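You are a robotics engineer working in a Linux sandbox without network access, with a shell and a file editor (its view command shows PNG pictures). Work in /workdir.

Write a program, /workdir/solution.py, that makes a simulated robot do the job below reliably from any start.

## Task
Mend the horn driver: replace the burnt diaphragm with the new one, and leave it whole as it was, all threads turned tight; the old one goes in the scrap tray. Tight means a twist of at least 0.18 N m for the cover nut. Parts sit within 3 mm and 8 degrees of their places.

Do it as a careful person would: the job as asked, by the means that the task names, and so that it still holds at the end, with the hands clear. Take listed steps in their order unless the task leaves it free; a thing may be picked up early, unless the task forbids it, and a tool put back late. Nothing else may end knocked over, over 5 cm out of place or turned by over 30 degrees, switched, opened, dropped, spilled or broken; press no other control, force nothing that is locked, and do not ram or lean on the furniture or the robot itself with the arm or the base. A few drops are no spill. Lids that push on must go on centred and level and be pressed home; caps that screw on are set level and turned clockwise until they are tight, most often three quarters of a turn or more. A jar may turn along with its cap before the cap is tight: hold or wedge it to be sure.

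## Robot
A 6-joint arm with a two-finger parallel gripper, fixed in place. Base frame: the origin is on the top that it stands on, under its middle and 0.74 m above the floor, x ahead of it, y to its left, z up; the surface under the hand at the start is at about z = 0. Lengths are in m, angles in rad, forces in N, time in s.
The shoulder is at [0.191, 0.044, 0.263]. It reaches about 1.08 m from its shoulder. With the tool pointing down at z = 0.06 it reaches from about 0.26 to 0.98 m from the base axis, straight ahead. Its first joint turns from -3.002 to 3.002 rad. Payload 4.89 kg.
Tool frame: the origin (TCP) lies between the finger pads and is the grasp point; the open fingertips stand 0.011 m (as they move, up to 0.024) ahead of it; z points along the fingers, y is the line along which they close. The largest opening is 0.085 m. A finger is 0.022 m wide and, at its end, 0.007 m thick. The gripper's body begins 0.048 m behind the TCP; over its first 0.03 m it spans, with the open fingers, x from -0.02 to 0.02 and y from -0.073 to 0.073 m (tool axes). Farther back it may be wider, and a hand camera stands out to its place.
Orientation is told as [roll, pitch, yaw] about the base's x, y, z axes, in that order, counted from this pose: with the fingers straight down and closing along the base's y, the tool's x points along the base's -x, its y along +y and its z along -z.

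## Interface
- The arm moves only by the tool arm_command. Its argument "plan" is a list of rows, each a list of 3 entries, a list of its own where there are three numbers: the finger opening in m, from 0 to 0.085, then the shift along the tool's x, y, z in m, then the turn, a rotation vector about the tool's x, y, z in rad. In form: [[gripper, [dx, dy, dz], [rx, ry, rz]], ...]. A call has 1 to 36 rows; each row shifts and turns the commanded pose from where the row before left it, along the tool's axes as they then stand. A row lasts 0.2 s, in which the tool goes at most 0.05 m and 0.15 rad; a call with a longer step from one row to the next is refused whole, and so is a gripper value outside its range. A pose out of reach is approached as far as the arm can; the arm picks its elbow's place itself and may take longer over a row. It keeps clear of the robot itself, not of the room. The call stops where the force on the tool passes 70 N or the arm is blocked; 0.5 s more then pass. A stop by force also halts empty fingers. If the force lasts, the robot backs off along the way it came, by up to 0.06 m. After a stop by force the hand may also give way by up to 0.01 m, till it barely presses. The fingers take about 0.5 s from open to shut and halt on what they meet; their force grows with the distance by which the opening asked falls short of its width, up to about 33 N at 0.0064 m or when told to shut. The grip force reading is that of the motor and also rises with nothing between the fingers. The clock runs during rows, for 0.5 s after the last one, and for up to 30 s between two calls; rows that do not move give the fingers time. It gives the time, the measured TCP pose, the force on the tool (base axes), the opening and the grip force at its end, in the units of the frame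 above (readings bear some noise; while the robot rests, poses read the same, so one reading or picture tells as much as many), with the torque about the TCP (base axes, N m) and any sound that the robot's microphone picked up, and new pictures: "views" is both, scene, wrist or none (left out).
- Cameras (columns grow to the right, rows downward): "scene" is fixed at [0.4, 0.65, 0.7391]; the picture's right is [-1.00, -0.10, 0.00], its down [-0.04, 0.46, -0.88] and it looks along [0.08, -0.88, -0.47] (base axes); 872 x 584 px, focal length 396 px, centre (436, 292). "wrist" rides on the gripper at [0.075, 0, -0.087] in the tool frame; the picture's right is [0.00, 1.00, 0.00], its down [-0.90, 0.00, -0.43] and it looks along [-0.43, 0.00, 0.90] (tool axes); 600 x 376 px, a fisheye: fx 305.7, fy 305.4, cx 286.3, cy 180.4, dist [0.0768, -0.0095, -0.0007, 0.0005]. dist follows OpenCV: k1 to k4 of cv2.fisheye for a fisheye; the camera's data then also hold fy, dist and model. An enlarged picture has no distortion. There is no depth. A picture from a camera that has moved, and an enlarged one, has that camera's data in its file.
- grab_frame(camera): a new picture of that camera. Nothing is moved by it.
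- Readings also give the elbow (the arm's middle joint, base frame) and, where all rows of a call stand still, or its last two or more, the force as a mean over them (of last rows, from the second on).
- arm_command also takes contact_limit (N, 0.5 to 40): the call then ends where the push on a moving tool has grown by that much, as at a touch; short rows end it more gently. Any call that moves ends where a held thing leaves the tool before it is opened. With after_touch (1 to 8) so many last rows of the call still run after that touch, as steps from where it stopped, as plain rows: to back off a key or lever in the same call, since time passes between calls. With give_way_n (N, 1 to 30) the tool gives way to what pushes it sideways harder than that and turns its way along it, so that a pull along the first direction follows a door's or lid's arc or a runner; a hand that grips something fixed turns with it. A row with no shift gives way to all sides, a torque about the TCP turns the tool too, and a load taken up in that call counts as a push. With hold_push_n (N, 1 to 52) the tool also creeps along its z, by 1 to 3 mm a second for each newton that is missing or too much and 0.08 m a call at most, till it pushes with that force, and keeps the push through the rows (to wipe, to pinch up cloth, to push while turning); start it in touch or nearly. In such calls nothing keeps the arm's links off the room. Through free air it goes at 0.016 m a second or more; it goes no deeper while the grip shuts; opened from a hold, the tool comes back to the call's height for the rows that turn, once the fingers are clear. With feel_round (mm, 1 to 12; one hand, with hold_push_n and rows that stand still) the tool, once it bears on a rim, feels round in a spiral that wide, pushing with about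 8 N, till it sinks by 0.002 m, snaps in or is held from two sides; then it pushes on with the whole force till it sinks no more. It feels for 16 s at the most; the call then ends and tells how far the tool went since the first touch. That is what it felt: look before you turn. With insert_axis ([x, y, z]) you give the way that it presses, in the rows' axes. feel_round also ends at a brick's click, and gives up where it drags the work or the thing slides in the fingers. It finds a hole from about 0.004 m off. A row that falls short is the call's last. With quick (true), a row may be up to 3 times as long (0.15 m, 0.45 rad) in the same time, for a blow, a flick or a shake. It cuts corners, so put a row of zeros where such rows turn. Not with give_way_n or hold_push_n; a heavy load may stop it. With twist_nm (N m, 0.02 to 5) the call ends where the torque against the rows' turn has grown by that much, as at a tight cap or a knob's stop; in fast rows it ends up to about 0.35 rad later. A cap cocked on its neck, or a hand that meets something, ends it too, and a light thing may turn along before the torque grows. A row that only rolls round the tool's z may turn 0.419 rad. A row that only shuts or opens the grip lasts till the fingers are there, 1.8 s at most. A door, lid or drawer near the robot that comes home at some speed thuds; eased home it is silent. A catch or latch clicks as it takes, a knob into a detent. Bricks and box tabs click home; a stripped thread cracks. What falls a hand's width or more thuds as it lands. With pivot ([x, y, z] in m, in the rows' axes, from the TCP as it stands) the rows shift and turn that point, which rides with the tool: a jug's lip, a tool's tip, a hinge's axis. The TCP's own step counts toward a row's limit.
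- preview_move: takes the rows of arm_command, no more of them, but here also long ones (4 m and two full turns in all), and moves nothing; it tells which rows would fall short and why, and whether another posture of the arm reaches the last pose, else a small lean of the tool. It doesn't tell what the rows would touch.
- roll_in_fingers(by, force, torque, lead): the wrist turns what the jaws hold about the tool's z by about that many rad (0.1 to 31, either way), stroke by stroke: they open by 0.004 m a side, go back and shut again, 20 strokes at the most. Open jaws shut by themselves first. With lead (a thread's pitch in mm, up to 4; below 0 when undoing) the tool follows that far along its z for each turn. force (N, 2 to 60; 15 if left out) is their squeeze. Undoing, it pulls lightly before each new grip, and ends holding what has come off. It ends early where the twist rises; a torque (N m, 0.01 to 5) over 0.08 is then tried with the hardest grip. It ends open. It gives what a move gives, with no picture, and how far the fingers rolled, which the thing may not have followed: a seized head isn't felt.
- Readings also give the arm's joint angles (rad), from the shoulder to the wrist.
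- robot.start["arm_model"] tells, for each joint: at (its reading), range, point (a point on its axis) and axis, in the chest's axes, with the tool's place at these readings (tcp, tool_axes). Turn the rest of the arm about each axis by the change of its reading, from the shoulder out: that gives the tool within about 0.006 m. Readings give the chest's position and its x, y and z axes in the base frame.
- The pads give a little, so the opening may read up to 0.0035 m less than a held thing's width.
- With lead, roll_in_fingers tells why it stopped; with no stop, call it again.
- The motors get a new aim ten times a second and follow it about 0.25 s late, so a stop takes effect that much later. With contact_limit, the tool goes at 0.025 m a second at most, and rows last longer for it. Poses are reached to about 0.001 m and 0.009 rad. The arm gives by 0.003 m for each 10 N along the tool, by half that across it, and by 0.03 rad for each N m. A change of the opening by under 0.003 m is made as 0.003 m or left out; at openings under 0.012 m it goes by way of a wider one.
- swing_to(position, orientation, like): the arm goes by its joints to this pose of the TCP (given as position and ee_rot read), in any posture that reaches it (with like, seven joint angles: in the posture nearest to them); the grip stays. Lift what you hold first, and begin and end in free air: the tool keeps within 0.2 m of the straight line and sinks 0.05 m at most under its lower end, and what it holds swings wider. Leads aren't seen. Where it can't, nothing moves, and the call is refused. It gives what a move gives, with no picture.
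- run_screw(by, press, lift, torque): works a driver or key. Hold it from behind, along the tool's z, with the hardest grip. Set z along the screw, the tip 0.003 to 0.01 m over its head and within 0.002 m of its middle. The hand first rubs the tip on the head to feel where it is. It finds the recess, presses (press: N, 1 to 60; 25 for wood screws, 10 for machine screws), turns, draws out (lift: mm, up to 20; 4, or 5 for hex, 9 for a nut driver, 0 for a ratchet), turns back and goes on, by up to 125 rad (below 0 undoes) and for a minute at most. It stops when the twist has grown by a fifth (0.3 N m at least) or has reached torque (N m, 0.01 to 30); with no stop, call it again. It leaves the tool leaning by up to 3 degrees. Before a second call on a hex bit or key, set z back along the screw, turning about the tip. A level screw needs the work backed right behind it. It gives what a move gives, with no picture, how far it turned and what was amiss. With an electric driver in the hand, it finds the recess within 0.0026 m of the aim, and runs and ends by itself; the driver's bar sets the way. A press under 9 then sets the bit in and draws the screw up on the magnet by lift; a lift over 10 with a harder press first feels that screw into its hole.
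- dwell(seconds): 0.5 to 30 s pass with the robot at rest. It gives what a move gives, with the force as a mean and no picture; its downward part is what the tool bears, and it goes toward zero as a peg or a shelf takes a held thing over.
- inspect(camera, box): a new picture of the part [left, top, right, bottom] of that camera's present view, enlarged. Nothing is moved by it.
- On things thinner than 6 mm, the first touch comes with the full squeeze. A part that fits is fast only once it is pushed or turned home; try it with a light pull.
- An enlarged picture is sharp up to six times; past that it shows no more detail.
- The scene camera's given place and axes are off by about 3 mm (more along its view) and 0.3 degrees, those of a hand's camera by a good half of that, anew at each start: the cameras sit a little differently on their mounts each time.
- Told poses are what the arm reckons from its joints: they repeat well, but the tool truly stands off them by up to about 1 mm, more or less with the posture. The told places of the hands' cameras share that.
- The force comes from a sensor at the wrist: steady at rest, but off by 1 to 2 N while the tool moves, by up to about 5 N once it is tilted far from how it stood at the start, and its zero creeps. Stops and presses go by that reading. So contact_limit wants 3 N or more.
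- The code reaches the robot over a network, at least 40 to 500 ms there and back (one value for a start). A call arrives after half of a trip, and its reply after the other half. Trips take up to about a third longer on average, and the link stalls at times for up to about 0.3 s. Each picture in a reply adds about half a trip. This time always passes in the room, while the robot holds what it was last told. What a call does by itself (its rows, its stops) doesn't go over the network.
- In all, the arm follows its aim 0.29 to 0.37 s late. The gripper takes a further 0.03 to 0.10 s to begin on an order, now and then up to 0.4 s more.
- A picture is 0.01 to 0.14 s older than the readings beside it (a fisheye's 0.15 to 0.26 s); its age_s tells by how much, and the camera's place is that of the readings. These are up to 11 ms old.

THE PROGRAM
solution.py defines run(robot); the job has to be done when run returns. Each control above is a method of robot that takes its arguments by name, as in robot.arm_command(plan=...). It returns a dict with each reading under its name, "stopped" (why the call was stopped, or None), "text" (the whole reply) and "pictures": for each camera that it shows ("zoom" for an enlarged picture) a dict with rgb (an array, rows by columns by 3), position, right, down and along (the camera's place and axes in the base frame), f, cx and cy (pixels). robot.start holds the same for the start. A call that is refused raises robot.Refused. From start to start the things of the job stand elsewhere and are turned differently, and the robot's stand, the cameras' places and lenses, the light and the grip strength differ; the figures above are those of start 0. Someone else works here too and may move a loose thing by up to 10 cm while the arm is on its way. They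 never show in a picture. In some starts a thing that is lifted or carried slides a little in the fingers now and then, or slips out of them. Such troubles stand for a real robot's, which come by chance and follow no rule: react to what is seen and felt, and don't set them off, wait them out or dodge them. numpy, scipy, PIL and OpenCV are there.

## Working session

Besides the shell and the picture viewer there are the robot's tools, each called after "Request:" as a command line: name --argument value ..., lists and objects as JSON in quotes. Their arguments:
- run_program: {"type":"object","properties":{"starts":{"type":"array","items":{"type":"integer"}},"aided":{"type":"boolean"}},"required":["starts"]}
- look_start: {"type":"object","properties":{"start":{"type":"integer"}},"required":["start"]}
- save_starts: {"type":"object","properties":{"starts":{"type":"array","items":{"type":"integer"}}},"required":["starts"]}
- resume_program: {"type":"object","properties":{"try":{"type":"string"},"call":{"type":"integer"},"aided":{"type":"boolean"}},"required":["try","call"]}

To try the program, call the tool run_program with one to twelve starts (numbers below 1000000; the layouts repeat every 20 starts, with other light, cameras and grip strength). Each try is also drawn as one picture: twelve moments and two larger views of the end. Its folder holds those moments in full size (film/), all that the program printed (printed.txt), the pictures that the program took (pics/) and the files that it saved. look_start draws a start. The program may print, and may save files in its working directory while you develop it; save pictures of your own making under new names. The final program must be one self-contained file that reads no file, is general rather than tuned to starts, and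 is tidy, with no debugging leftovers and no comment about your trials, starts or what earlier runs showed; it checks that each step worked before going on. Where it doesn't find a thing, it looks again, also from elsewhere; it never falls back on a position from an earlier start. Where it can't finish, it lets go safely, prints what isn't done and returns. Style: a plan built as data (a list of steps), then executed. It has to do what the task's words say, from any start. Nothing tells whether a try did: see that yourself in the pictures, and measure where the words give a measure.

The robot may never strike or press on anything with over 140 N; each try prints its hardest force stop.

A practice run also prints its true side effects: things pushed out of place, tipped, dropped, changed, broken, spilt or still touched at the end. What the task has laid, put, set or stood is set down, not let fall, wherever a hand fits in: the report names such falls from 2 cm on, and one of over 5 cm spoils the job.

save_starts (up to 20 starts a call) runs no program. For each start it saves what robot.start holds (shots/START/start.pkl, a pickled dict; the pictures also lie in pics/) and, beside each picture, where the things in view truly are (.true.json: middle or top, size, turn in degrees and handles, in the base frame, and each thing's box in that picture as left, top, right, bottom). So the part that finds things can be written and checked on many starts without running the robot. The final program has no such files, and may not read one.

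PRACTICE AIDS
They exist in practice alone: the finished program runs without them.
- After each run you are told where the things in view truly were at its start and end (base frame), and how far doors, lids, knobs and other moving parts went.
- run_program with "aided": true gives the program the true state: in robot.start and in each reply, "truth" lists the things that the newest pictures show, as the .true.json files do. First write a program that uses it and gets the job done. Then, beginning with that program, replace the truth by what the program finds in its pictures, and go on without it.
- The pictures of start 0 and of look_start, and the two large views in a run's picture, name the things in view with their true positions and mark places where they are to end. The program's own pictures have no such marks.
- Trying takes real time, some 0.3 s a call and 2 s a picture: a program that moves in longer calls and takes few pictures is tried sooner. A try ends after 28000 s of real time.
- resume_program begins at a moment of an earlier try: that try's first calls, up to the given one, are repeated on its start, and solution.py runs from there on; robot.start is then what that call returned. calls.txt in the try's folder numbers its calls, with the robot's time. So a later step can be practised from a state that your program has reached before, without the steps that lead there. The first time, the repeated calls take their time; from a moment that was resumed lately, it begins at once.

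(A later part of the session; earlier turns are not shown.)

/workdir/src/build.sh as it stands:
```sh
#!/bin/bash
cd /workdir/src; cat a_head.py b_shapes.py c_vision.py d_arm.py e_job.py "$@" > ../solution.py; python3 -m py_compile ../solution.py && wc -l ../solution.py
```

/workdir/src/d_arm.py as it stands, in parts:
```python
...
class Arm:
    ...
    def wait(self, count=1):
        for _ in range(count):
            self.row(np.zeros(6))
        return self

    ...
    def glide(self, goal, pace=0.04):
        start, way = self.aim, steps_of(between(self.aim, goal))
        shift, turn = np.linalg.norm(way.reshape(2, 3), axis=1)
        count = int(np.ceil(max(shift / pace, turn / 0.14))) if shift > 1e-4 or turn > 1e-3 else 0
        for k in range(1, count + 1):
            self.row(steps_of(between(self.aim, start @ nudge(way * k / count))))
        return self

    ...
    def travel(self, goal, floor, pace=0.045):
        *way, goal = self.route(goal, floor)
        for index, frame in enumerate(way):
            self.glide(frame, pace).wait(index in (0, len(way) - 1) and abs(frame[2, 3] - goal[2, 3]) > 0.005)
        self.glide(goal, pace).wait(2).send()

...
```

```bash
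cd /workdir && cat src/e_job.py
```

```text
# ---------------------------------------------------------------- the job

LOOK_Z = 0.135
LOW_THINGS_Z = 0.033
THREAD_Z = 0.0503
STROKE = 2 * WRIST_LIMIT
TIGHT_NM = 0.28
WORLD = pose()


class Thing:
    """Something on the table, and where it was last seen."""

    def __init__(self, name, shape):
        self.name, self.shape, self.frame = name, shape, None


class Part(Thing):
    """A part of the driver.

    seat is its pose on the driver, lead the height from which it is lowered onto that, grip_z
    the height of the grasp point over its foot, and squeeze the opening asked for to hold it.
    """

    def __init__(self, name, shape, seat, lead, width, grip_z, squeeze=0.0, beneath=None):
        super().__init__(name, shape)
        self.seat, self.lead, self.width, self.grip_z = seat, lead, width, grip_z
        self.squeeze, self.beneath = squeeze, beneath
        self.opening = width + 0.010
        self.threaded = shape is NUT
        self.tried = self.tight = False


def make_parts():
    on_plate = pose(z=PLATE_Z)
    parts = [Part(f"nut {number}", NUT, pose(*STUD_RADIUS * unit(angle), NUT_SEAT_Z),
                  0.014, 0.026, 0.0455) for number, angle in enumerate(STUD_ANGLES, 1)]
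    parts += [Part("cover", COVER, on_plate, 0.024, 0.057, 0.0295, beneath="clamp ring"),
              Part("clamp ring", RING, pose(z=0.05), 0.011, 0.048, 0.023, beneath="new diaphragm"),
              Part("burnt diaphragm", BURNT_DIAPHRAGM, on_plate, 0.017, 0.048, 0.023, 0.043),
              Part("new diaphragm", NEW_DIAPHRAGM, on_plate, 0.017, 0.048, 0.023, 0.043)]
    return {part.name: part for part in parts}


def levelled(frame, z):
    return pose(*frame[:2, 3], z, yaw_of(frame))


class Job:
    def __init__(self, robot):
        self.arm = Arm(robot)
        self.eye = Eye(self.arm)
        self.driver, self.tray = Thing("driver", DRIVER), Thing("scrap tray", TRAY)
        self.parts = make_parts()
        self.map = self.held = self.in_hand = None

    # ------------------------------------------------------------ where things are

    def others(self, thing):
        return [part for part in self.parts.values()
                if part.frame is not None and part not in (thing, self.held)]

    def on_driver(self, frame):
        return apart(frame, self.driver.frame) < 0.07 and frame[2, 3] > 0.025

    def in_tray(self, frame):
        return np.all(np.abs(between(self.tray.frame, frame)[:3, 3]) < (0.045, 0.035, 0.008))

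    def on_stud(self, part):
        x, y, z = between(self.driver.frame, part.frame)[:3, 3]
        off = np.linalg.norm(STUD_RADIUS * unit(np.array(STUD_ANGLES)) - (x, y), axis=1).min()
        return part.threaded and off < 0.003 and 0.04 < z < STUD_TOP_Z and tilt_of(part.frame) < 0.2

    def seated(self, part):
        miss, turns = between(self.driver.frame @ part.seat, part.frame), part.shape.turns
        return (np.hypot(*miss[:2, 3]) < 0.002 and abs(miss[2, 3]) < 0.0012 and tilt_of(miss) < 0.04
                and abs(wrap(yaw_of(miss) * turns)) <= 0.09 * turns)

    def parked(self, part):
        return (abs(part.frame[2, 3]) < 0.002 and tilt_of(part.frame) < 0.05
                and apart(part.frame, self.driver.frame) > 0.075 + part.shape.radius)

    def moved(self, thing, frame):
        """Note a thing's new pose; what lies on the driver has gone along with it."""
        if thing is self.driver:
            for part in self.others(thing):
                if self.on_driver(part.frame):
                    part.frame = frame @ between(thing.frame, part.frame)
        thing.frame = frame

    def floor(self, places):
        """How high the hand has to be over these places to pass with what it holds."""
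        top = max([STUD_TOP_Z] + [part.frame[2, 3] + part.shape.height for part in self.others(None)])
        hang = max(FINGER_REACH, -self.in_hand[2, 3]) if self.held else FINGER_REACH + 0.01
        near = np.linalg.norm(places - self.driver.frame[:2, 3], axis=1) < 0.125
        return np.where(near, top, LOW_THINGS_Z) + hang + 0.008

    def travel(self, goal):
        self.arm.travel(goal, self.floor, 0.03 if self.held else 0.045)

    # ------------------------------------------------------------ looking

    def scan(self, view, thing, shape, near, reach):
        """A thing's sighting in a wide picture, made sure of by an enlarged one, or None."""
        twins = [part.frame[:2, 3] for part in self.others(thing) if part.shape is thing.shape]

        def allowed(places):
            return np.linalg.norm(places[:, None] - (twins + [(9, 9)]), axis=2).min(1) > 0.02

        for lead in search([view], shape, levelled(near, 0), (reach, reach, 0, 0, 0, PI), 5, allowed)[:3]:
            close = lead.merit > 0.55 and self.eye.zoom(lead.frame, shape, 0.02)
            if close:
                seen = search([close], shape, lead.frame, (0.008, 0.008, 0, 0, 0, PI))[0]
                if seen.sure:
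                    return seen
        return None

    def hunt(self, thing, shape, leads):
        """Look for a thing from above: at each lead, and then from all round the first."""
        heading = yaw_of(leads[0])
        stands = [(lead, yaw_of(lead) + turn) for lead in leads for turn in (0, PI)]
        stands += [(pose(*leads[0][:2, 3] + reach * unit(angle), yaw=heading), angle + PI)
                   for reach in (0.15, 0.4) for angle in np.arange(6) * PI / 3]
        self.arm.fingers(WIDE_OPEN)
        for stand, heading in stands:
            try:
                self.arm.fly(stand[:2, 3], heading)
            except Trouble:
                continue
            seen = self.scan(self.eye.wide(), thing, shape, stand, 0.35)
            if seen:
                return seen.frame
        raise Trouble(f"the {thing.name} was not found")

    def follow(self, thing, least=0.45):
        """Measure the driver or the tray again from where the hand is."""
        view = self.eye.zoom(thing.frame, thing.shape)
        seen = view and track([view], thing.shape, thing.frame, FLAT)
        if not seen or seen.edges < least:
            return False
        self.moved(thing, seen.frame)
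        return True

    def see_driver(self):
        for _ in range(3):
            self.travel(raised(self.driver.frame, LOOK_Z))
            if self.follow(self.driver):
                return
            self.moved(self.driver, self.hunt(self.driver, DRIVER, [self.driver.frame]))
        raise Trouble("the driver is not seen well enough")

    def measure(self, part):
        """Measure a part that is about where it was last seen; True if it is there."""
        view = self.eye.zoom(part.frame, part.shape)
        seen = view and track([view], part.shape, part.frame, FREE)
        if not seen or not seen.sure:
            return False
        part.frame = seen.frame
        if self.on_stud(part):
            studs = [self.driver.frame @ nut.seat for nut in self.parts.values() if nut.threaded]
            stud = min(studs, key=lambda stud: apart(stud, seen.frame))
            part.frame = fit([view], part.shape, levelled(stud, seen.frame[2, 3]), 1 - FLAT - TILT)
        elif tilt_of(seen.frame) < 0.045:
            levels = [part.seat[2, 3], PLATE_Z] if self.on_driver(seen.frame) else [
                TRAY_FLOOR_Z if self.in_tray(seen.frame) else 0.0]
            for level in levels:
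                if abs(level - seen.frame[2, 3]) < (0.0012 if level > 0.01 else 0.0025):
                    part.frame = fit([view], part.shape, levelled(seen.frame, level), FLAT)
        return True

    def locate(self, part):
        """Look at a part from close by; where it isn't, search for it."""
        for _ in range(4):
            self.arm.fingers(max(part.opening, 0.05))
            if self.on_driver(part.frame):
                self.see_driver()
            else:
                self.travel(self.grasp(part) @ pose(z=0.06))
            if self.measure(part):
                return
            part.frame = self.hunt(part, part.shape, [levelled(part.frame, 0)])
        raise Trouble(f"the {part.name} is not seen well enough")

    # ------------------------------------------------------------ handling

    def crowding(self, part, hand):
        """How much the hand, in this pose, would press on the things round a part."""
        side = part.opening / 2
        probes = carry(hand, np.array([(x, y * way, z) for way in (1, -1) for x, y, z in (
            (0.01, side + 0.006, -0.02), (-0.01, side + 0.006, -0.02), (0, side + 0.008, -0.02),
            (0, side + 0.03, 0.025), (0, 0.073, 0.048), (0.1, 0.02, 0.06))]))
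        posts = [(*other.frame[:2, 3], other.shape.radius, other.frame[2, 3] + other.shape.height)
                 for other in self.others(part) if apart(other.frame, part.frame) > 0.01
                 and not (self.on_driver(other.frame) and self.on_stud(part))]
        posts += [(*self.driver.frame[:2, 3], DRIVER.radius, PLATE_Z - 0.002)]
        posts += [(*(self.driver.frame @ nut.seat)[:2, 3], 0.0025, STUD_TOP_Z)
                  for nut in self.parts.values() if nut.threaded]
        posts += [(x, y, 0.004, z) for x, y, z in carry(self.tray.frame, TRAY.edges[:, :3])]
        posts = np.array(posts)
        overlap = posts[:, 2] + 0.003 - np.linalg.norm(probes[:, None, :2] - posts[:, :2], axis=2)
        depth = np.minimum(overlap, posts[:, 3] - probes[:, 2:])
        return np.maximum(depth, 0).max(1).sum() + np.maximum(-probes[:, 2], 0).sum()

    def grasp(self, part):
        """The hand's pose for taking a part: in reach, clear of its neighbours, upright if it can be."""
        choices = []
        for turn in np.arange(12) * PI / 6:
            for lean in (0, 0.15, -0.15, 0.3, -0.3):
                hand = part.frame @ pose(z=part.grip_z + 0.011 * abs(lean), yaw=turn)
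                hand = hand @ nudge((0, 0, 0, 0, lean, 0))
                rolls = [self.arm.roll_at(frame)[0] for frame in (hand, self.driver.frame @ pose(yaw=turn))]
                cost = (300 * self.crowding(part, hand) + 12 * abs(lean) + 10 * abs(hand[2, 1])
                        + 0.3 * (turn > 0) + 0.3 * abs(np.sin(turn)) + 9 * (np.abs(rolls).max() > 2.8)
                        + 20 * max(0.08 - self.map.open_at((hand @ pose(0.1))[:2, 3]), 0))
                choices.append((cost, hand))
        for _, hand in sorted(choices, key=lambda choice: choice[0]):
            if self.arm.reaches(hand @ pose(z=0.06), self.floor, [hand]):
                return hand
        raise Trouble(f"the {part.name} is out of reach")

    def pick(self, part):
        """Take a part that has just been located, off its thread if it is on one."""
        arm, hand = self.arm, self.grasp(part)
        above = hand @ pose(z=part.shape.height + FINGER_REACH - part.grip_z + 0.008)
        arm.fingers(part.opening)
        self.travel(above)
        arm.settle(above)
        if arm.glide(hand, 0.004).send(contact_limit=6) and between(hand, arm.hand)[2, 3] > 0.003:
            raise Trouble(f"the fingers met something on the way to the {part.name}")
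        arm.fingers(part.squeeze).wait(2).send()
        if abs(arm.gap - part.width) > 0.003:
            raise Trouble(f"the {part.name} is not between the fingers")
        self.in_hand = between(arm.hand, part.frame)
        if self.on_stud(part):
            self.unscrew(part)
        self.held, arm.load = part, part.width
        rise = 0.024 if self.on_driver(part.frame) else 0.01
        arm.glide(arm.aim @ pose(z=rise) if tilt_of(part.frame) > 0.1 else raised(arm.aim, rise), 0.006)

    def line_up(self, target, exact):
        """Bring the held part to a pose, allowing for how it sits in the fingers."""
        arm, part = self.arm, self.held
        for _ in range(4):
            guess = arm.hand @ self.in_hand
            view = self.eye.zoom(guess, part.shape)
            seen = track([view], part.shape, guess, FREE)
            if not seen.sure:
                seen = search([view], part.shape, guess, (0.012, 0.012, 0.012, 0.6, 0.6, 0.8), 4)[0]
            if not seen.sure:
                if exact:
                    raise Trouble(f"the {part.name} is not seen well in the fingers")
                return
            self.in_hand = between(arm.hand, seen.frame)
            if exact and tilt_of(self.in_hand) > 0.12:
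                raise Trouble(f"the {part.name} sits askew in the fingers")
            miss = np.abs(steps_of(between(target, seen.frame)))
            if np.all(miss < np.array([0.0004, 0.0004, 0.002, 0.015, 0.015, 0.012]) * (1 if exact else 6)):
                return
            arm.settle(target @ np.linalg.inv(self.in_hand))

    def lower(self, base, place, lead, exact=False):
        """Carry the held part to a place on a base (None: the table) and lower it till it touches.

        Returns how far above that place it came to rest.
        """
        arm = self.arm
        self.travel(raised((base.frame if base else WORLD) @ place, lead) @ np.linalg.inv(self.in_hand))
        if base and not self.follow(base, 0.28):
            raise Trouble(f"the {base.name} is not where it was")
        target = (base.frame if base else WORLD) @ place
        self.line_up(raised(target, lead), exact)
        height = (arm.hand @ self.in_hand)[2, 3] - target[2, 3]
        arm.glide(raised(arm.aim, -height - 0.003), 0.002).send(contact_limit=4)
        return (arm.hand @ self.in_hand)[2, 3] - target[2, 3]

    def release(self):
        arm, part = self.arm, self.held
        part.frame = arm.hand @ self.in_hand
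        self.held = arm.load = None
        arm.fingers(part.opening).wait()
        arm.glide(arm.aim @ pose(z=0.03), 0.015).send()

    def free_spot(self, part):
        """A bare place for a part: near the driver, far from big things, well within reach."""
        places = self.map.places.reshape(-1, 2)
        good = self.map.room.ravel() > part.shape.radius + 0.035
        for other in self.others(part) + [self.driver, self.tray]:
            gap = 0.06 if other in (self.driver, self.tray) else 0.045
            good &= (np.linalg.norm(places - other.frame[:2, 3], axis=1)
                     > other.shape.radius + part.shape.radius + gap)
        cost = sum(np.linalg.norm(places - frame[:2, 3], axis=1) * weight
                   for frame, weight in ((self.driver.frame, 1), (self.arm.hand, 0.5)))
        cost -= 1.5 * np.minimum(self.map.open.ravel(), 0.18)
        while good.any():
            place = places[good][cost[good].argmin()]
            spot = pose(*place, 0, yaw_of(self.driver.frame))
            hand = spot @ np.linalg.inv(self.in_hand)
            margin = [pose(*0.04 * unit(angle)) @ hand for angle in np.arange(4) * PI / 2]
            if self.arm.reaches(raised(hand, 0.06), self.floor, margin):
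                return spot
            good &= np.linalg.norm(places - place, axis=1) > 0.025
        raise Trouble(f"there is no room for the {part.name}")

    def park(self):
        self.arm.send()
        if self.lower(None, self.free_spot(self.held), 0.012) > 0.006:
            raise Trouble(f"something is in the way of the {self.held.name}")
        self.release()

    # ------------------------------------------------------------ threads

    def regrip(self, nut, roll):
        """Let go of a nut on its stud, roll the wrist to this reading, and grip again."""
        arm = self.arm
        arm.fingers(nut.opening).spin(arm.roll - roll).wait().fingers(0)

    def unscrew(self, nut):
        arm = self.arm
        needed = (THREAD_Z - nut.frame[2, 3]) / PITCH * 2 * PI
        for stroke in range(1, 13):
            if needed > 0 or stroke > 1:
                self.regrip(nut, WRIST_LIMIT)
                arm.spin(STROKE, STROKE / (2 * PI) * PITCH).wait().send()
            if abs(arm.gap - nut.width) > 0.003:
                raise Trouble(f"the {nut.name} is not between the fingers")
            if stroke * STROKE > needed - 1:
                arm.wait(3).send()
                rest = arm.reading["mean force"][2]
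                arm.glide(raised(arm.aim, 0.002)).wait(3).send()
                if arm.reading["mean force"][2] > rest - 3:
                    nut.tight, self.in_hand = False, pose(z=-nut.grip_z)
                    return
                arm.glide(raised(arm.aim, -0.002)).wait().send()
        raise Trouble(f"the {nut.name} does not come off")

    def screw_down(self, nut):
        """Start the held nut on its thread, run it down and tighten it."""
        arm, stud = self.arm, self.driver.frame @ nut.seat
        start, axis = arm.aim, levelled(arm.hand @ self.in_hand, 0)
        turned = min(WRIST_LIMIT - arm.roll, 2.5)
        for angle in np.linspace(0, turned, 19)[1:]:
            arm.glide(axis @ pose(z=-angle / (2 * PI) * PITCH, yaw=-angle) @ between(axis, start))
        arm.send()
        self.held = arm.load = None
        nut.frame = levelled(stud, THREAD_Z)
        upright = pose(*stud[:2, 3], THREAD_Z + nut.grip_z, yaw_of(arm.aim))
        arm.fingers(nut.opening).glide(upright, 0.005).send()
        arm.settle(upright)
        for _ in range(9):
            self.regrip(nut, -WRIST_LIMIT)
            arm.send()
            if abs(arm.gap - nut.width) > 0.003:
                raise Trouble(f"the {nut.name} is not between the fingers")
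            if arm.spin(-STROKE, -STROKE / (2 * PI) * PITCH).wait().send(twist_nm=0.15):
                break
            if arm.hand[2, 3] < NUT_SEAT_Z + nut.grip_z - 0.0005:
                break
        arm.fingers(nut.opening).wait().send()
        arm.note(arm.call("roll_in_fingers", by=9, torque=TIGHT_NM, lead=PITCH * 1000))
        arm.aim, arm.opening = arm.hand, max(arm.gap, nut.opening)
        nut.frame, nut.tight = stud, "torque asked" in arm.reading["text"]
        arm.wait().glide(raised(arm.aim, 0.03), 0.015).send()

    # ------------------------------------------------------------ the steps of the plan

    def find_driver(self):
        start = self.arm.robot.start["pictures"]
        views = (View(start["scene"], Camera()), self.eye.first)
        leads = [lead for view in views for lead in search(
            [view], WHOLE_DRIVER, WORLD, (1, 1, 0, 0, 0, PI), 4,
            lambda places: np.abs(np.hypot(*places.T) - 0.6) < 0.35)]
        leads = [lead.frame for lead in sorted(leads, key=lambda lead: -lead.merit)[:3]]
        self.driver.frame = self.hunt(self.driver, WHOLE_DRIVER, leads + [self.arm.hand])

    def survey(self):
        """Map the table round the driver, and find the tray and the new diaphragm."""
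        driver, new = self.driver.frame, self.parts["new diaphragm"]
        self.map = TableMap(driver[:2, 3])
        for turn in (0, PI):
            self.arm.fly(driver[:2, 3], yaw_of(driver) + turn)
            view = self.eye.wide()
            view.learn_table()
            self.map.add(view)
            for thing in (self.tray, new):
                seen = thing.frame is None and self.scan(view, thing, thing.shape, driver, 0.45)
                if seen:
                    thing.frame = seen.frame
        for thing in (self.tray, new):
            if thing.frame is None:
                thing.frame = self.hunt(thing, thing.shape, [driver])

    def calibrate(self):
        """Learn how the camera sits on the hand from three looks at the driver."""
        arm, driver, views = self.arm, self.driver, []
        way = -np.sign(arm.roll_at(driver.frame)[0] or 1)
        for turn, z, side in ((PI, 0.17, 0.015), (PI / 2, 0.115, -0.015), (0, LOOK_Z, 0)):
            arm.travel(driver.frame @ pose(0, side, z, -way * turn), lambda places: z)
            views.append(self.eye.zoom(driver.frame, WHOLE_DRIVER, 0.012))
        self.eye.camera.mount = np.zeros(6)
        frame = search(views[-1:], WHOLE_DRIVER, driver.frame, (0.015, 0.015, 0, 0, 0, PI))[0].frame
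        for reach in (0.004, 0.0008):
            frame = fit(views, WHOLE_DRIVER, frame, FLAT, reach, calibrate=True)
        if min(Sighting([view], WHOLE_DRIVER, frame, 0 * FLAT).edges for view in views) < 0.55:
            self.eye.camera.mount = np.zeros(6)
            driver.frame = self.hunt(driver, WHOLE_DRIVER, [driver.frame])
            raise Trouble("the looks at the driver do not agree")
        driver.frame = frame
        for part in self.parts.values():
            if part.name != "new diaphragm":
                part.frame = frame @ part.seat

    def set_aside(self, name):
        part = self.parts[name]
        for _ in range(4):
            self.locate(part)
            if self.parked(part):
                return
            self.pick(part)
            self.park()
        raise Trouble(f"the {name} does not lie flat on the table")

    def scrap(self, name):
        part = self.parts[name]
        if part.tried:
            self.tray.frame = self.hunt(self.tray, TRAY, [self.tray.frame])
        part.tried = True
        self.locate(part)
        if not self.in_tray(part.frame):
            self.pick(part)
            self.arm.send()
            self.lower(self.tray, self.tray_spot(), 0.036)
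            self.release()
            self.locate(part)
        if not self.in_tray(part.frame):
            raise Trouble(f"the {name} is not in the tray")

    def tray_spot(self):
        """A place in the tray, counted from the tray, that the held part can be brought to."""
        inward = -self.tray.frame[:2, 3] / np.hypot(*self.tray.frame[:2, 3])
        for shift in (0, 0.012, -0.012):
            for turn in (0, PI / 2, -PI / 2, PI):
                spot = pose(*self.tray.frame[:2, 3] + shift * inward, TRAY_FLOOR_Z,
                            yaw_of(self.driver.frame) + turn)
                hand = spot @ np.linalg.inv(self.in_hand)
                if self.arm.reaches(raised(hand, 0.06), self.floor, [hand]):
                    return between(self.tray.frame, spot)
        raise Trouble("the tray is out of reach")

    def mount(self, name):
        """Put a part in its place on the driver; a nut is screwed down and tightened."""
        part = self.parts[name]
        if not part.tried or not self.done(part):
            if part.tried:
                self.set_aside(name)
                self.see_driver()
                if part.beneath:
                    self.mount(part.beneath)
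            part.tried = True
            self.locate(part)
            self.pick(part)
            place = levelled(part.seat, THREAD_Z) if part.threaded else part.seat
            if self.lower(self.driver, place, part.seat[2, 3] + part.lead - place[2, 3], True) > 0.002:
                self.feel_home(place)
            if part.threaded:
                self.screw_down(part)
            else:
                self.release()
            if not self.done(part):
                raise Trouble(f"the {name} does not sit as it should")

    def feel_home(self, place):
        """Feel for the studs with a part that has come down on them."""
        arm, part = self.arm, self.held
        if part.squeeze == 0:
            arm.wait(10).send(hold_push_n=8, feel_round=3)
            arm.aim = arm.hand
        if (arm.hand @ self.in_hand)[2, 3] - place[2, 3] > 0.002:
            raise Trouble(f"the {part.name} does not go down to its place")

    def done(self, part):
        self.locate(part)
        return self.seated(part) and part.tight == part.threaded

    def check(self):
        """Look the finished work over once more."""
        self.scrap("burnt diaphragm")
        self.see_driver()
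        for part in self.parts.values():
            if (part.threaded or part.shape is COVER) and not (self.measure(part) and self.seated(part)):
                self.mount(part.name)

    def withdraw(self):
        self.arm.fingers(WIDE_OPEN)
        self.arm.glide(levelled(self.arm.aim, max(self.arm.aim[2, 3], 0.25))).send()

    def let_go(self, trouble):
        """After trouble: put down what is held, open the fingers and lift the hand clear."""
        arm, part = self.arm, self.held
        if part and not isinstance(trouble, Slipped):
            try:
                arm.glide(raised(arm.aim, 0.025), 0.01)
                return self.park()
            except Slipped:
                pass
            except Trouble:
                arm.load = None
                arm.glide(raised(arm.aim, -(arm.hand @ self.in_hand)[2, 3]), 0.003).send(contact_limit=4)
                return self.release()
        if part:
            over = apart(arm.hand, self.driver.frame) < DRIVER.radius
            part.frame = levelled(arm.hand @ self.in_hand, part.seat[2, 3] if over else 0)
            self.held = arm.load = None
            arm.glide(raised(arm.aim, 0.03), 0.015)
        else:
            arm.fingers(min(max(arm.opening, arm.gap + 0.008), WIDE_OPEN)).wait()
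        arm.glide(levelled(arm.aim, max(arm.aim[2, 3], LOOK_Z)), 0.02).send()


NUTS = ("nut 1", "nut 2", "nut 3")
PLAN = [
    ("find the driver", Job.find_driver),
    ("find the tray, the new diaphragm and room on the table", Job.survey),
    ("measure the driver", Job.calibrate),
    *[(f"unscrew {nut}", Job.set_aside, nut) for nut in NUTS],
    ("lift off the cover", Job.set_aside, "cover"),
    ("lift off the clamp ring", Job.set_aside, "clamp ring"),
    ("put the burnt diaphragm in the scrap tray", Job.scrap, "burnt diaphragm"),
    ("fit the new diaphragm", Job.mount, "new diaphragm"),
    ("put the clamp ring back", Job.mount, "clamp ring"),
    ("put the cover back", Job.mount, "cover"),
    *[(f"screw {nut} on tight", Job.mount, nut) for nut in NUTS],
    ("look the work over", Job.check),
    ("take the hand away", Job.withdraw),
]
ATTEMPTS = 6


def attempt(job, title, action, *arguments):
    """Do one step, trying again after trouble; True if it got done."""
    for _ in range(ATTEMPTS):
        try:
            action(job, *arguments)
            return True
        except Trouble as trouble:
            print(f"{title}: {trouble}")
            try:
                job.let_go(trouble)
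            except Trouble as more:
                print(f"letting go: {more}")
    return False


def run(robot):
    job = Job(robot)
    for index, step in enumerate(PLAN):
        if not attempt(job, *step):
            print("Not done: " + "; ".join(title for title, *_ in PLAN[index:-1]) + ".")
            attempt(job, *PLAN[-1])
            return
    print("The driver is mended and the burnt diaphragm is in the scrap tray.")
```

```bash
cd /workdir && cat src/z_dev.py src/h_short.py
```

```text
# ======== development logging (not part of the final program)
import traceback, time as _time
_LOG = open("log.txt", "w")
def _log(*a):
    print(*a, file=_LOG, flush=True)
def _f(fr):
    return "(%.4f %.4f %.4f yaw %.1f tilt %.1f)" % (*fr[:3, 3], np.degrees(yaw_of(fr)), np.degrees(tilt_of(fr)))
_STD = ('time_s','position','ee_rot','contact_force','ft_torque','finger_gap','finger_force','joint angles','elbow','chest','joints allow','mean force')
class _Spy:
    def __init__(s, robot):
        s.r, s.start, s.Refused, s.n, s.truth, s.seen = robot, robot.start, robot.Refused, 0, [], {}
    def __getattr__(s, name):
        def call(**k):
            try:
                r = getattr(s.r, name)(**k)
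            except s.Refused as e:
                _log("   REFUSED", name, e, k); raise
            s.n += 1
            if name in ("inspect", "grab_frame"):
                s.truth = r.get("truth", [])
                _log("  ", s.n, name)
                for t in s.truth:
                    if t["name"] in ("new diaphragm", "scrap tray", "driver magnet", "driver leaflet"):
                        c = np.array(t["centre"]); old = s.seen.get(t["name"]); s.seen[t["name"]] = c
                        if old is not None and np.linalg.norm(c - old) > 0.004: _log("   TRUTH MOVED", t["name"], old, c)
            elif name == "preview_move":
                if "every" not in r["text"]: _log("  ", s.n, "preview", r["text"][:120])
            else:
                ex = " | ".join(l for l in r["text"].split("\n") if not l.startswith(_STD))
                _log("  ", s.n, name[:4], len(k.get("plan", [])), {a: b for a, b in k.items() if a not in ("plan", "views", "like")} or "", "t", r["time_s"], r["position"], r["ee_rot"], "F", r.get("mean force", r["contact_force"]), "Tz", r["ft_torque"][2], "gap", r["finger_gap"], "q6", r["joint angles"][6], ex[:200])
            return r
        return call
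_NAMES = {id(NUT): "cover nut", id(COVER): "driver cover", id(RING): "clamp ring", id(BURNT_DIAPHRAGM): "burnt diaphragm", id(NEW_DIAPHRAGM): "new diaphragm", id(DRIVER): "driver magnet", id(WHOLE_DRIVER): "driver magnet", id(TRAY): "scrap tray"}
def _wrap_vision(name):
    inner = globals()[name]
    def outer(views, shape, *a, **k):
        _DEPTH[0] += 1
        try: r = inner(views, shape, *a, **k)
        finally: _DEPTH[0] -= 1
        b = (r[0] if r else None) if isinstance(r, list) else r
        if b is not None and not _DEPTH[0]:
            nm = _NAMES.get(id(shape), "?"); ts = [t for t in _SPY[0].truth if t["name"] == nm]
            t = min(ts, key=lambda t: np.linalg.norm(np.array(t["centre"][:2]) - b.frame[:2, 3])) if ts else None
            _log("      ", name, nm, _f(b.frame), "e%.2f b%.2f a%.2f" % (b.edges, b.body, b.around), "TRUE %s foot %s yaw %s tilt %s" % (t["centre"][:2], t["foot_top_z"][0], t["yaw"] - 90, t["tilt"]) if t else "")
        return r
    globals()[name] = outer
_DEPTH, _SPY = [0], [None]
_wrap_vision("search"); _wrap_vision("track")
def _wrap_method(name):
    inner = getattr(Job, name)
    def outer(self, *a, **k):
        _log(name.upper(), *[getattr(x, "name", x if isinstance(x, (str, float)) else "") for x in a])
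        r = inner(self, *a, **k)
        if name == "lower": _log("   rest height %.4f" % r)
        if name == "measure": _log("   ->", r, _f(a[0].frame))
        if name in ("free_spot", "grasp"): _log("   ->", _f(r))
        if name == "line_up": _log("   in hand", _f(self.in_hand))
        return r
    setattr(Job, name, outer)
for _n in "hunt locate measure grasp pick line_up lower release free_spot unscrew screw_down feel_home let_go see_driver".split(): _wrap_method(_n)
_attempt = attempt
def attempt(job, title, *a):
    _log("=====", title, job.arm.reading["time_s"])
    r = _attempt(job, title, *a)
    if title.startswith("measure"): _log("mount", (job.eye.camera.mount * 1000).round(2), _f(job.driver.frame))
    if title.startswith("find the tray") and job.map is not None:
        cv2.imwrite("map.png", cv2.resize(np.hstack([job.map.bare * 255., job.map.room * 1000, job.map.open * 1000]).clip(0, 255).astype(np.uint8), None, fx=4, fy=4, interpolation=0))
    return r
_print = print
def print(*a, **k):
    _print(*a, **k)
    if not k: _print("PRINT", *a, file=_LOG, flush=True)
_run = run
def run(robot):
    _SPY[0] = _Spy(robot)
    DEV_HOOK(_SPY[0])
    try: _run(_SPY[0])
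    except Exception:
        _log(traceback.format_exc()); _print(traceback.format_exc()[-700:])
def DEV_HOOK(spy): pass
def DEV_HOOK(spy): del PLAN[4:-1]
```

```bash
cd /workdir && python3 - <<'E'
import re
p='src/d_arm.py'; s=open(p).read()
s=s.replace("""            self.glide(frame, pace).wait(index in (0, len(way) - 1) and abs(frame[2, 3] - goal[2, 3]) > 0.005)
""","""            corner = index in (0, len(way) - 1) and abs(frame[2, 3] - goal[2, 3]) > 0.005
            self.glide(frame, pace).wait(int(corner))
""")
open(p,'w').write(s)
E
ls build.sh src/build.sh; src/build.sh z_dev.py h_short.py
```

```text
src/build.sh
1300 ../solution.pyls: cannot access 'build.sh': No such file or directory
```

Request:
run_program --starts '[3,1]' --aided true

```text
start 3: the program ran to its end; ended at 123 s after 46 calls; force stops 0; side effects: none; picture: runs/013_start3/film.png
truly, at the start (base frame, m): new diaphragm middle [0.31, -0.507, 0.009], turned -95.0 degrees; driver cover middle [0.2, -0.6, 0.052], turned -90.0 degrees; cover nut middle [0.232, -0.6, 0.06], turned -90.0 degrees; cover nut middle [0.169, -0.564, 0.06], turned -90.0 degrees; cover nut middle [0.169, -0.636, 0.06], turned -90.0 degrees; scrap top [0.195, -0.264, 0.004], turned -105.0 degrees
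truly, at the end (base frame, m): new diaphragm middle [0.31, -0.507, 0.009], turned -95.0 degrees; driver cover middle [0.2, -0.6, 0.052], turned -90.0 degrees; cover nut middle [0.25, -0.721, 0.016], turned 51.0 degrees; cover nut middle [0.169, -0.564, 0.06], turned -90.0 degrees; cover nut middle [0.169, -0.636, 0.06], turned -90.0 degrees; scrap top [0.195, -0.264, 0.004], turned -105.0 degrees; driver magnet middle [0.19, -0.6, 0.028], turned -90.0 degrees; driver leaflet middle [0.525, -0.669, 0.133], turned -91.0 degrees
The driver is mended and the burnt diaphragm is in the scrap tray.

start 1: the program ran to its end; ended at 128 s after 46 calls; force stops 0; side effects: none; picture: runs/013_start1/film.png
truly, at the start (base frame, m): new diaphragm middle [0.594, -0.266, 0.009], turned 87.0 degrees; driver cover middle [0.6, -0.15, 0.052], turned -180.0 degrees; cover nut middle [0.6, -0.182, 0.06], turned -180.0 degrees; cover nut middle [0.636, -0.119, 0.06], turned -180.0 degrees; cover nut middle [0.564, -0.119, 0.06], turned -180.0 degrees; scrap top [0.929, -0.178, 0.004], turned 153.0 degrees; driver leaflet middle [0.534, -0.452, 0.133], turned 170.0 degrees; driver magnet middle [0.6, -0.14, 0.028], turned 180.0 degrees
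truly, at the end (base frame, m): new diaphragm middle [0.594, -0.266, 0.009], turned 87.0 degrees; driver cover middle [0.6, -0.15, 0.052], turned 180.0 degrees; cover nut middle [0.72, -0.199, 0.016], turned 180.0 degrees; cover nut middle [0.636, -0.119, 0.06], turned 180.0 degrees; cover nut middle [0.564, -0.119, 0.06], turned 180.0 degrees; scrap top [0.929, -0.178, 0.004], turned 153.0 degrees; driver magnet middle [0.6, -0.14, 0.028], turned 180.0 degrees; scrap tray middle [0.929, -0.178, 0.015], turned 153.0 degrees; driver leaflet middle [0.534, -0.452, 0.133], turned 170.0 degrees
The driver is mended and the burnt diaphragm is in the scrap tray.
```

```bash
cd /workdir; cut -c1-230 runs/013_start3/log.txt
```

```text
===== find the driver 0.0
       search driver magnet (0.1888 -0.6017 0.0000 yaw -179.9 tilt 0.0) e0.68 b0.72 a1.00 
       search driver magnet (0.1906 -0.5994 0.0000 yaw -179.6 tilt 0.0) e0.53 b0.69 a0.88 
HUNT driver  
   1 preview would fall short: row 2, 3, 4, 5, 6, 7, 8 (row 2: the arm would meet the robot's body; short by 0.085 m and 0.0 rad; ano
   2 swin 0 {'position': [0.18881742581418584, -0.6016635562067788, 0.36], 'orientation': [0, 0, 0.0016515743819436324]} t 7.1 [0.1893, -0.6017, 0.3598] [-0.002, 0.002, 0.0] F [-0.3, 0.7, -0.5] Tz 0.03 gap 0.0851 q6 -1.578 
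   3 arm_ 3  t 8.4 [0.1892, -0.6017, 0.3599] [-0.002, 0.002, -0.002] F [-0.28, 0.76, -0.52] Tz 0.03 gap 0.0851 q6 -1.578 
   4 grab_frame
       search driver magnet (0.1895 -0.6010 0.0000 yaw -179.7 tilt 0.0) e0.85 b0.97 a1.00 TRUE [0.19, -0.6] foot 0.0 yaw -180.0 tilt 0
   5 inspect
       search driver magnet (0.1896 -0.6008 0.0000 yaw -179.8 tilt 0.0) e0.96 b1.00 a1.00 TRUE [0.19, -0.6] foot 0.0 yaw -180.0 tilt 0
===== find the tray, the new diaphragm and room on the table 8.4
   7 arm_ 3  t 12.9 [0.189, -0.6004, 0.3601] [-0.002, 0.002, 0.007] F [0.19, 0.08, -0.65] Tz 0.03 gap 0.0851 q6 -1.587 
   8 grab_frame
       search scrap tray (0.1928 -0.2664 0.0000 yaw -104.5 tilt 0.0) e0.95 b1.00 a1.00 
   9 inspect
       search scrap tray (0.1937 -0.2652 0.0000 yaw -104.8 tilt 0.0) e0.97 b1.00 a1.00 
       search new diaphragm (0.3097 -0.5075 0.0000 yaw 175.1 tilt 0.0) e0.63 b0.95 a1.00 TRUE [0.31, -0.507] foot 0.0 yaw -185.0 tilt 0
   10 inspect
       search new diaphragm (0.3100 -0.5071 0.0000 yaw 174.9 tilt 0.0) e0.95 b0.95 a1.00 TRUE [0.31, -0.507] foot 0.0 yaw -185.0 tilt 0
   12 arm_ 27  t 22.9 [0.1889, -0.6006, 0.36] [0.0, 0.004, -3.133] F [0.9, 0.68, -0.04] Tz 0.0 gap 0.0851 q6 1.553 
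   13 grab_frame
===== measure the driver 22.9
   14 arm_ 11  t 26.0 [0.1896, -0.6151, 0.1699] [0.0, 0.003, 3.142] F [0.63, -0.45, -0.57] Tz 0.03 gap 0.0851 q6 1.562 
   15 inspect
   16 arm_ 17  t 30.3 [0.19, -0.5852, 0.1147] [0.0, 0.003, -1.567] F [0.92, -0.3, 0.31] Tz 0.02 gap 0.0851 q6 -0.01 
   17 inspect
   18 arm_ 16  t 34.4 [0.1898, -0.6002, 0.1347] [0.004, 0.002, 0.002] F [-0.5, 0.65, 0.26] Tz 0.02 gap 0.0851 q6 -1.578 
   19 inspect
       search driver magnet (0.1889 -0.6002 0.0000 yaw -179.9 tilt 0.0) e0.90 b0.90 a0.97 TRUE [0.19, -0.6] foot 0.0 yaw -180.0 tilt 0
mount [-0.65  1.39  1.21  3.89  2.45 -2.52] (0.1898 -0.6004 0.0000 yaw -179.7 tilt 0.0)
===== unscrew nut 1 34.4
LOCATE nut 1
SEE_DRIVER
   20 arm_ 4  t 37.3 [0.1898, -0.6002, 0.1347] [0.004, 0.002, 0.0] F [-0.79, 0.72, 0.37] Tz 0.03 gap 0.0499 q6 -1.578 
   21 inspect
       track driver magnet (0.1898 -0.6005 0.0000 yaw -179.7 tilt 0.0) e0.76 b0.90 a0.76 TRUE [0.19, -0.6] foot 0.0 yaw -180.0 tilt 0
MEASURE nut 1
   22 inspect
       track cover nut (0.2315 -0.6002 0.0453 yaw -179.7 tilt 0.0) e0.74 b1.00 a1.00 TRUE [0.232, -0.6] foot 0.045 yaw -180.0 tilt 0
   -> True (0.2318 -0.6003 0.0450 yaw -179.7 tilt 0.0)
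PICK nut 1
GRASP nut 1
   -> (0.2318 -0.6003 0.0905 yaw -179.7 tilt 0.0)
   24 arm_ 9  t 41.5 [0.2319, -0.6006, 0.1082] [0.004, 0.002, 0.009] F [0.19, 0.42, -0.49] Tz 0.04 gap 0.0361 q6 -1.517 
   25 arm_ 2  t 42.6 [0.2318, -0.6005, 0.1082] [-0.005, 0.002, 0.0] F [0.0, 0.1, 0.3] Tz 0.05 gap 0.0361 q6 -1.508 
   26 arm_ 5 {'contact_limit': 6} t 44.4 [0.2317, -0.6002, 0.0904] [-0.004, -0.007, 0.0] F [0.7, 0.1, -0.2] Tz 0.03 gap 0.0361 q6 -1.511 
   27 arm_ 3  t 45.9 [0.2317, -0.5997, 0.0906] [-0.002, -0.009, 0.0] F [0.34, 1.96, 0.49] Tz 0.03 gap 0.026 q6 -1.511 
UNSCREW nut 1
   28 arm_ 30  t 53.5 [0.2316, -0.5998, 0.0917] [-0.002, 0.002, 1.471] F [1.4, -0.4, -0.3] Tz -0.01 gap 0.0253 q6 -2.979 
   29 arm_ 34  t 61.8 [0.2317, -0.5996, 0.092] [0.0, 0.0, 1.466] F [0.9, 0.6, -0.1] Tz 0.0 gap 0.026 q6 -2.974 
   30 arm_ 34  t 70.2 [0.2315, -0.5999, 0.0928] [-0.002, 0.0, 1.47] F [0.8, 0.5, 0.0] Tz -0.02 gap 0.0255 q6 -2.979 
   31 arm_ 34  t 78.5 [0.2316, -0.5996, 0.0939] [0.0, 0.002, 1.464] F [1.0, 0.5, -0.2] Tz -0.01 gap 0.0253 q6 -2.974 
   32 arm_ 34  t 86.9 [0.2317, -0.5995, 0.0944] [0.0, 0.0, 1.47] F [1.0, -0.9, -0.1] Tz -0.01 gap 0.026 q6 -2.979 
   33 arm_ 34  t 95.2 [0.2319, -0.5996, 0.0952] [0.0, 0.002, 1.468] F [0.9, 0.4, 0.2] Tz -0.01 gap 0.0255 q6 -2.976 
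   34 arm_ 34  t 103.6 [0.2314, -0.5997, 0.0963] [-0.007, 0.0, 1.471] F [1.3, -0.2, 0.5] Tz 0.01 gap 0.0255 q6 -2.983 
   35 arm_ 3  t 105.0 [0.2314, -0.5997, 0.0963] [-0.007, 0.0, 1.469] F [1.22, -0.25, 0.33] Tz 0.01 gap 0.0255 q6 -2.981 
   36 arm_ 4  t 106.5 [0.2314, -0.5996, 0.098] [-0.007, 0.0, 1.469] F [1.28, -0.02, -0.47] Tz 0.0 gap 0.0255 q6 -2.981 
   37 arm_ 5  t 108.3 [0.2315, -0.5995, 0.1223] [-0.007, 0.0, 1.469] F [0.3, 0.1, -0.8] Tz 0.0 gap 0.0255 q6 -2.981 
FREE_SPOT nut 1
   -> (0.2496 -0.7208 0.0000 yaw -179.7 tilt 0.0)
LOWER   0.012
   39 arm_ 20  t 113.1 [0.2497, -0.7211, 0.0575] [0.0, 0.0, 0.01] F [0.84, -0.36, -1.12] Tz 0.04 gap 0.0255 q6 -1.504 
LINE_UP  
   40 inspect
       track cover nut (0.2498 -0.7216 0.0114 yaw -179.4 tilt 0.4) e0.86 b1.00 a1.00 TRUE [0.25, -0.721] foot 0.011 yaw -39.0 tilt 0
   in hand (-0.0001 0.0005 -0.0461 yaw 0.0 tilt 0.4)
   41 arm_ 8 {'contact_limit': 4} t 116.2 [0.2497, -0.721, 0.0463] [0.0, 0.0, 0.01] F [0.8, -0.1, 0.3] Tz 0.02 gap 0.0255 q6 -1.504 stopped in row 8: the force on the tool changed by as much as was asked; the commanded pose now li
   rest height 0.0002
RELEASE
   42 arm_ 5  t 118.2 [0.2496, -0.7212, 0.0761] [0.0, 0.0, 0.01] F [0.7, 0.5, 0.0] Tz 0.01 gap 0.0357 q6 -1.504 
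LOCATE nut 1
GRASP nut 1
   -> (0.2502 -0.7216 0.0457 yaw -179.4 tilt 0.4)
   44 arm_ 4  t 120.0 [0.2506, -0.7216, 0.1059] [0.0, 0.008, 0.011] F [0.2, 0.18, 0.49] Tz 0.01 gap 0.0497 q6 -1.499 
MEASURE nut 1
   45 inspect
       track cover nut (0.2499 -0.7219 0.0003 yaw -179.4 tilt 0.2) e0.93 b1.00 a1.00 TRUE [0.25, -0.721] foot 0.0 yaw -39.0 tilt 0
   -> True (0.2501 -0.7219 0.0000 yaw -179.4 tilt 0.0)
===== take the hand away 120.0
   46 arm_ 5  t 122.6 [0.2508, -0.7209, 0.2502] [-0.004, 0.0, 0.008] F [0.6, 0.5, 0.1] Tz 0.01 gap 0.0851 q6 -1.503 
PRINT The driver is mended and the burnt diaphragm is in the scrap tray.
```

```bash
cd /workdir && src/build.sh z_dev.py
```

```text
1299 ../solution.py
```

Request:
run_program --starts '[3,1,19,4]' --aided true

```text
start 3: the program ran to its end; ended at 1057 s after 499 calls; force stops 0; side effects: none; picture: runs/014_start3/film.png
truly, at the start (base frame, m): new diaphragm middle [0.31, -0.507, 0.009], turned -95.0 degrees; driver cover middle [0.2, -0.6, 0.052], turned -90.0 degrees; cover nut middle [0.232, -0.6, 0.06], turned -90.0 degrees; cover nut middle [0.169, -0.564, 0.06], turned -90.0 degrees; cover nut middle [0.169, -0.636, 0.06], turned -90.0 degrees; scrap top [0.195, -0.264, 0.004], turned -105.0 degrees
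truly, at the end (base frame, m): driver cover middle [0.2, -0.6, 0.052], turned -89.0 degrees; cover nut middle [0.232, -0.599, 0.06], turned 31.0 degrees; cover nut middle [0.168, -0.564, 0.06], turned 28.0 degrees; cover nut middle [0.169, -0.636, 0.06], turned 20.0 degrees; burnt diaphragm middle [0.194, -0.264, 0.013], turned -89.0 degrees; scrap top [0.195, -0.264, 0.004], turned -105.0 degrees; driver magnet middle [0.19, -0.6, 0.028], turned -89.0 degrees; driver leaflet middle [0.525, -0.669, 0.133], turned -91.0 degrees; scrap tray middle [0.195, -0.264, 0.015], turned -105.0 degrees
look the work over: the fingers met something on the way to the cover
look the work over: the fingers met something on the way to the cover
look the work over: the fingers met something on the way to the cover
look the work over: the fingers met something on the way to the cover
look the work over: the fingers met something on the way to the cover
look the work over: the fingers met something on the way to the cover
Not done: look the work over.

start 1: the program ran to its end; ended at 1210 s after 644 calls; force stops 0; side effects: none; picture: runs/014_start1/film.png
truly, at the start (base frame, m): new diaphragm middle [0.594, -0.266, 0.009], turned 87.0 degrees; driver cover middle [0.6, -0.15, 0.052], turned -180.0 degrees; cover nut middle [0.6, -0.182, 0.06], turned -180.0 degrees; cover nut middle [0.636, -0.119, 0.06], turned -180.0 degrees; cover nut middle [0.564, -0.119, 0.06], turned -180.0 degrees; scrap top [0.929, -0.178, 0.004], turned 153.0 degrees; driver leaflet middle [0.534, -0.452, 0.133], turned 170.0 degrees; driver magnet middle [0.6, -0.14, 0.028], turned 180.0 degrees
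truly, at the end (base frame, m): driver cover middle [0.598, -0.149, 0.052], turned -179.0 degrees; cover nut middle [0.598, -0.181, 0.06], turned 158.0 degrees; cover nut middle [0.633, -0.117, 0.06], turned 127.0 degrees; cover nut middle [0.561, -0.118, 0.06], turned 126.0 degrees; burnt diaphragm middle [0.93, -0.177, 0.013], turned -180.0 degrees; scrap top [0.93, -0.178, 0.004], turned 153.0 degrees; driver leaflet middle [0.534, -0.452, 0.133], turned 170.0 degrees
look the work over: the scrap tray was not found
look the work over: the scrap tray was not found
look the work over: the scrap tray was not found
look the work over: the scrap tray was not found
look the work over: the scrap tray was not found
look the work over: the scrap tray was not found
Not done: look the work over.

start 19: the program ran to its end; ended at 1170 s after 515 calls; force stops 0; side effects: none; picture: runs/014_start19/film.png
truly, at the start (base frame, m): new diaphragm middle [0.129, -0.314, 0.009], turned -108.0 degrees; driver cover middle [0.25, -0.45, 0.052], turned -90.0 degrees; cover nut middle [0.282, -0.45, 0.06], turned -90.0 degrees; cover nut middle [0.219, -0.414, 0.06], turned -90.0 degrees; cover nut middle [0.219, -0.486, 0.06], turned -90.0 degrees; scrap top [0.263, -0.225, 0.004], turned -118.0 degrees
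truly, at the end (base frame, m): driver cover middle [0.25, -0.449, 0.052], turned -90.0 degrees; cover nut middle [0.282, -0.448, 0.06], turned 13.0 degrees; cover nut middle [0.219, -0.412, 0.06], turned 6.0 degrees; cover nut middle [0.219, -0.485, 0.06], turned 28.0 degrees; burnt diaphragm middle [0.263, -0.224, 0.013], turned -91.0 degrees; scrap top [0.263, -0.225, 0.004], turned -118.0 degrees; driver magnet middle [0.24, -0.448, 0.028], turned -90.0 degrees; driver leaflet middle [0.497, -0.485, 0.133], turned -99.0 degrees; scrap tray middle [0.263, -0.225, 0.015], turned -118.0 degrees
look the work over: the fingers met something on the way to the cover
look the work over: the fingers met something on the way to the cover
look the work over: the fingers met something on the way to the cover
look the work over: the fingers met something on the way to the cover
look the work over: the fingers met something on the way to the cover
look the work over: the fingers met something on the way to the cover
Not done: look the work over.

start 4: the program ran to its end; ended at 1749 s after 933 calls; force stops 0; side effects: none; picture: runs/014_start4/film.png
truly, at the start (base frame, m): new diaphragm middle [0.212, -0.817, 0.009], turned 117.0 degrees; driver cover middle [0.25, -0.6, 0.052], turned -90.0 degrees; cover nut middle [0.282, -0.6, 0.06], turned -90.0 degrees; cover nut middle [0.219, -0.564, 0.06], turned -90.0 degrees; cover nut middle [0.219, -0.636, 0.06], turned -90.0 degrees; scrap top [0.182, -0.413, 0.004], turned -76.0 degrees; scrap tray middle [0.182, -0.413, 0.015], turned -76.0 degrees; driver magnet middle [0.24, -0.6, 0.028], turned -90.0 degrees; driver leaflet middle [0.54, -0.645, 0.133], turned -70.0 degrees
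truly, at the end (base frame, m): driver cover middle [0.25, -0.599, 0.052], turned -90.0 degrees; cover nut middle [0.282, -0.599, 0.06], turned 3.0 degrees; cover nut middle [0.219, -0.562, 0.06], turned -11.0 degrees; cover nut middle [0.219, -0.635, 0.06], turned 10.0 degrees; burnt diaphragm middle [0.183, -0.416, 0.013], turned -90.0 degrees; scrap top [0.182, -0.413, 0.004], turned -76.0 degrees; scrap tray middle [0.182, -0.413, 0.015], turned -76.0 degrees
unscrew nut 1: the part left the fingers
look the work over: the cover was not found
look the work over: the cover was not found
look the work over: the cover was not found
look the work over: the cover was not found
look the work over: the cover was not found
look the work over: the cover was not found
Not done: look the work over.
```

```bash
cd /workdir; for s in 3 1 19 4; do echo "--- $s"; grep -E "^=====|PRINT|TRUTH MOVED|FEEL|LET_GO|HUNT" runs/014_start$s/log.txt | awk '/look the work/{c++} c<2' | cut -c1-150; done
```

```text
--- 3
===== find the driver 0.0
HUNT driver  
===== find the tray, the new diaphragm and room on the table 9.2
===== measure the driver 25.2
===== unscrew nut 1 36.5
===== unscrew nut 2 124.0
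===== unscrew nut 3 220.6
===== lift off the cover 309.2
===== lift off the clamp ring 332.5
===== put the burnt diaphragm in the scrap tray 355.0
===== fit the new diaphragm 385.2
   TRUTH MOVED new diaphragm [ 0.31  -0.507  0.009] [ 0.19  -0.601  0.066]
   TRUTH MOVED new diaphragm [ 0.19  -0.6    0.066] [ 0.19  -0.6    0.049]
===== put the clamp ring back 409.8
===== put the cover back 432.5
===== screw nut 1 on tight 468.3
===== screw nut 2 on tight 590.9
===== screw nut 3 on tight 707.7
===== look the work over 815.1
HUNT scrap tray  
--- 1
===== find the driver 0.0
HUNT driver  
===== find the tray, the new diaphragm and room on the table 9.6
===== measure the driver 28.8
===== unscrew nut 1 40.1
===== unscrew nut 2 127.3
===== unscrew nut 3 225.1
===== lift off the cover 324.3
===== lift off the clamp ring 350.3
===== put the burnt diaphragm in the scrap tray 374.0
===== fit the new diaphragm 402.6
   TRUTH MOVED new diaphragm [ 0.594 -0.266  0.009] [ 0.6   -0.14   0.066]
   TRUTH MOVED new diaphragm [ 0.599 -0.14   0.066] [ 0.6   -0.14   0.049]
===== put the clamp ring back 442.9
===== put the cover back 467.5
===== screw nut 1 on tight 510.4
===== screw nut 2 on tight 621.4
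FEEL_HOME 
===== screw nut 3 on tight 764.2
===== look the work over 877.8
HUNT scrap tray  
--- 19
===== find the driver 0.0
HUNT driver  
===== find the tray, the new diaphragm and room on the table 11.7
===== measure the driver 27.8
===== unscrew nut 1 39.5
===== unscrew nut 2 128.5
===== unscrew nut 3 217.5
===== lift off the cover 312.2
===== lift off the clamp ring 340.0
===== put the burnt diaphragm in the scrap tray 367.3
===== fit the new diaphragm 408.1
   TRUTH MOVED new diaphragm [ 0.129 -0.314  0.009] [ 0.24  -0.449  0.066]
   TRUTH MOVED new diaphragm [ 0.24  -0.449  0.066] [ 0.24  -0.45   0.049]
===== put the clamp ring back 441.9
===== put the cover back 464.3
===== screw nut 1 on tight 493.6
FEEL_HOME 
===== screw nut 2 on tight 625.3
===== screw nut 3 on tight 739.8
===== look the work over 854.2
HUNT scrap tray  
--- 4
===== find the driver 0.0
HUNT driver  
===== find the tray, the new diaphragm and room on the table 9.5
===== measure the driver 26.6
===== unscrew nut 1 38.9
PRINT unscrew nut 1: the part left the fingers
LET_GO 
===== unscrew nut 2 165.9
===== unscrew nut 3 265.8
===== lift off the cover 374.7
===== lift off the clamp ring 399.7
===== put the burnt diaphragm in the scrap tray 427.5
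===== fit the new diaphragm 455.7
   TRUTH MOVED new diaphragm [ 0.212 -0.817  0.009] [ 0.242 -0.599  0.066]
   TRUTH MOVED new diaphragm [ 0.241 -0.599  0.065] [ 0.241 -0.599  0.049]
===== put the clamp ring back 495.3
===== put the cover back 519.1
===== screw nut 1 on tight 557.0
===== screw nut 2 on tight 672.2
===== screw nut 3 on tight 797.6
===== look the work over 928.7
HUNT scrap tray  
HUNT cover  
```

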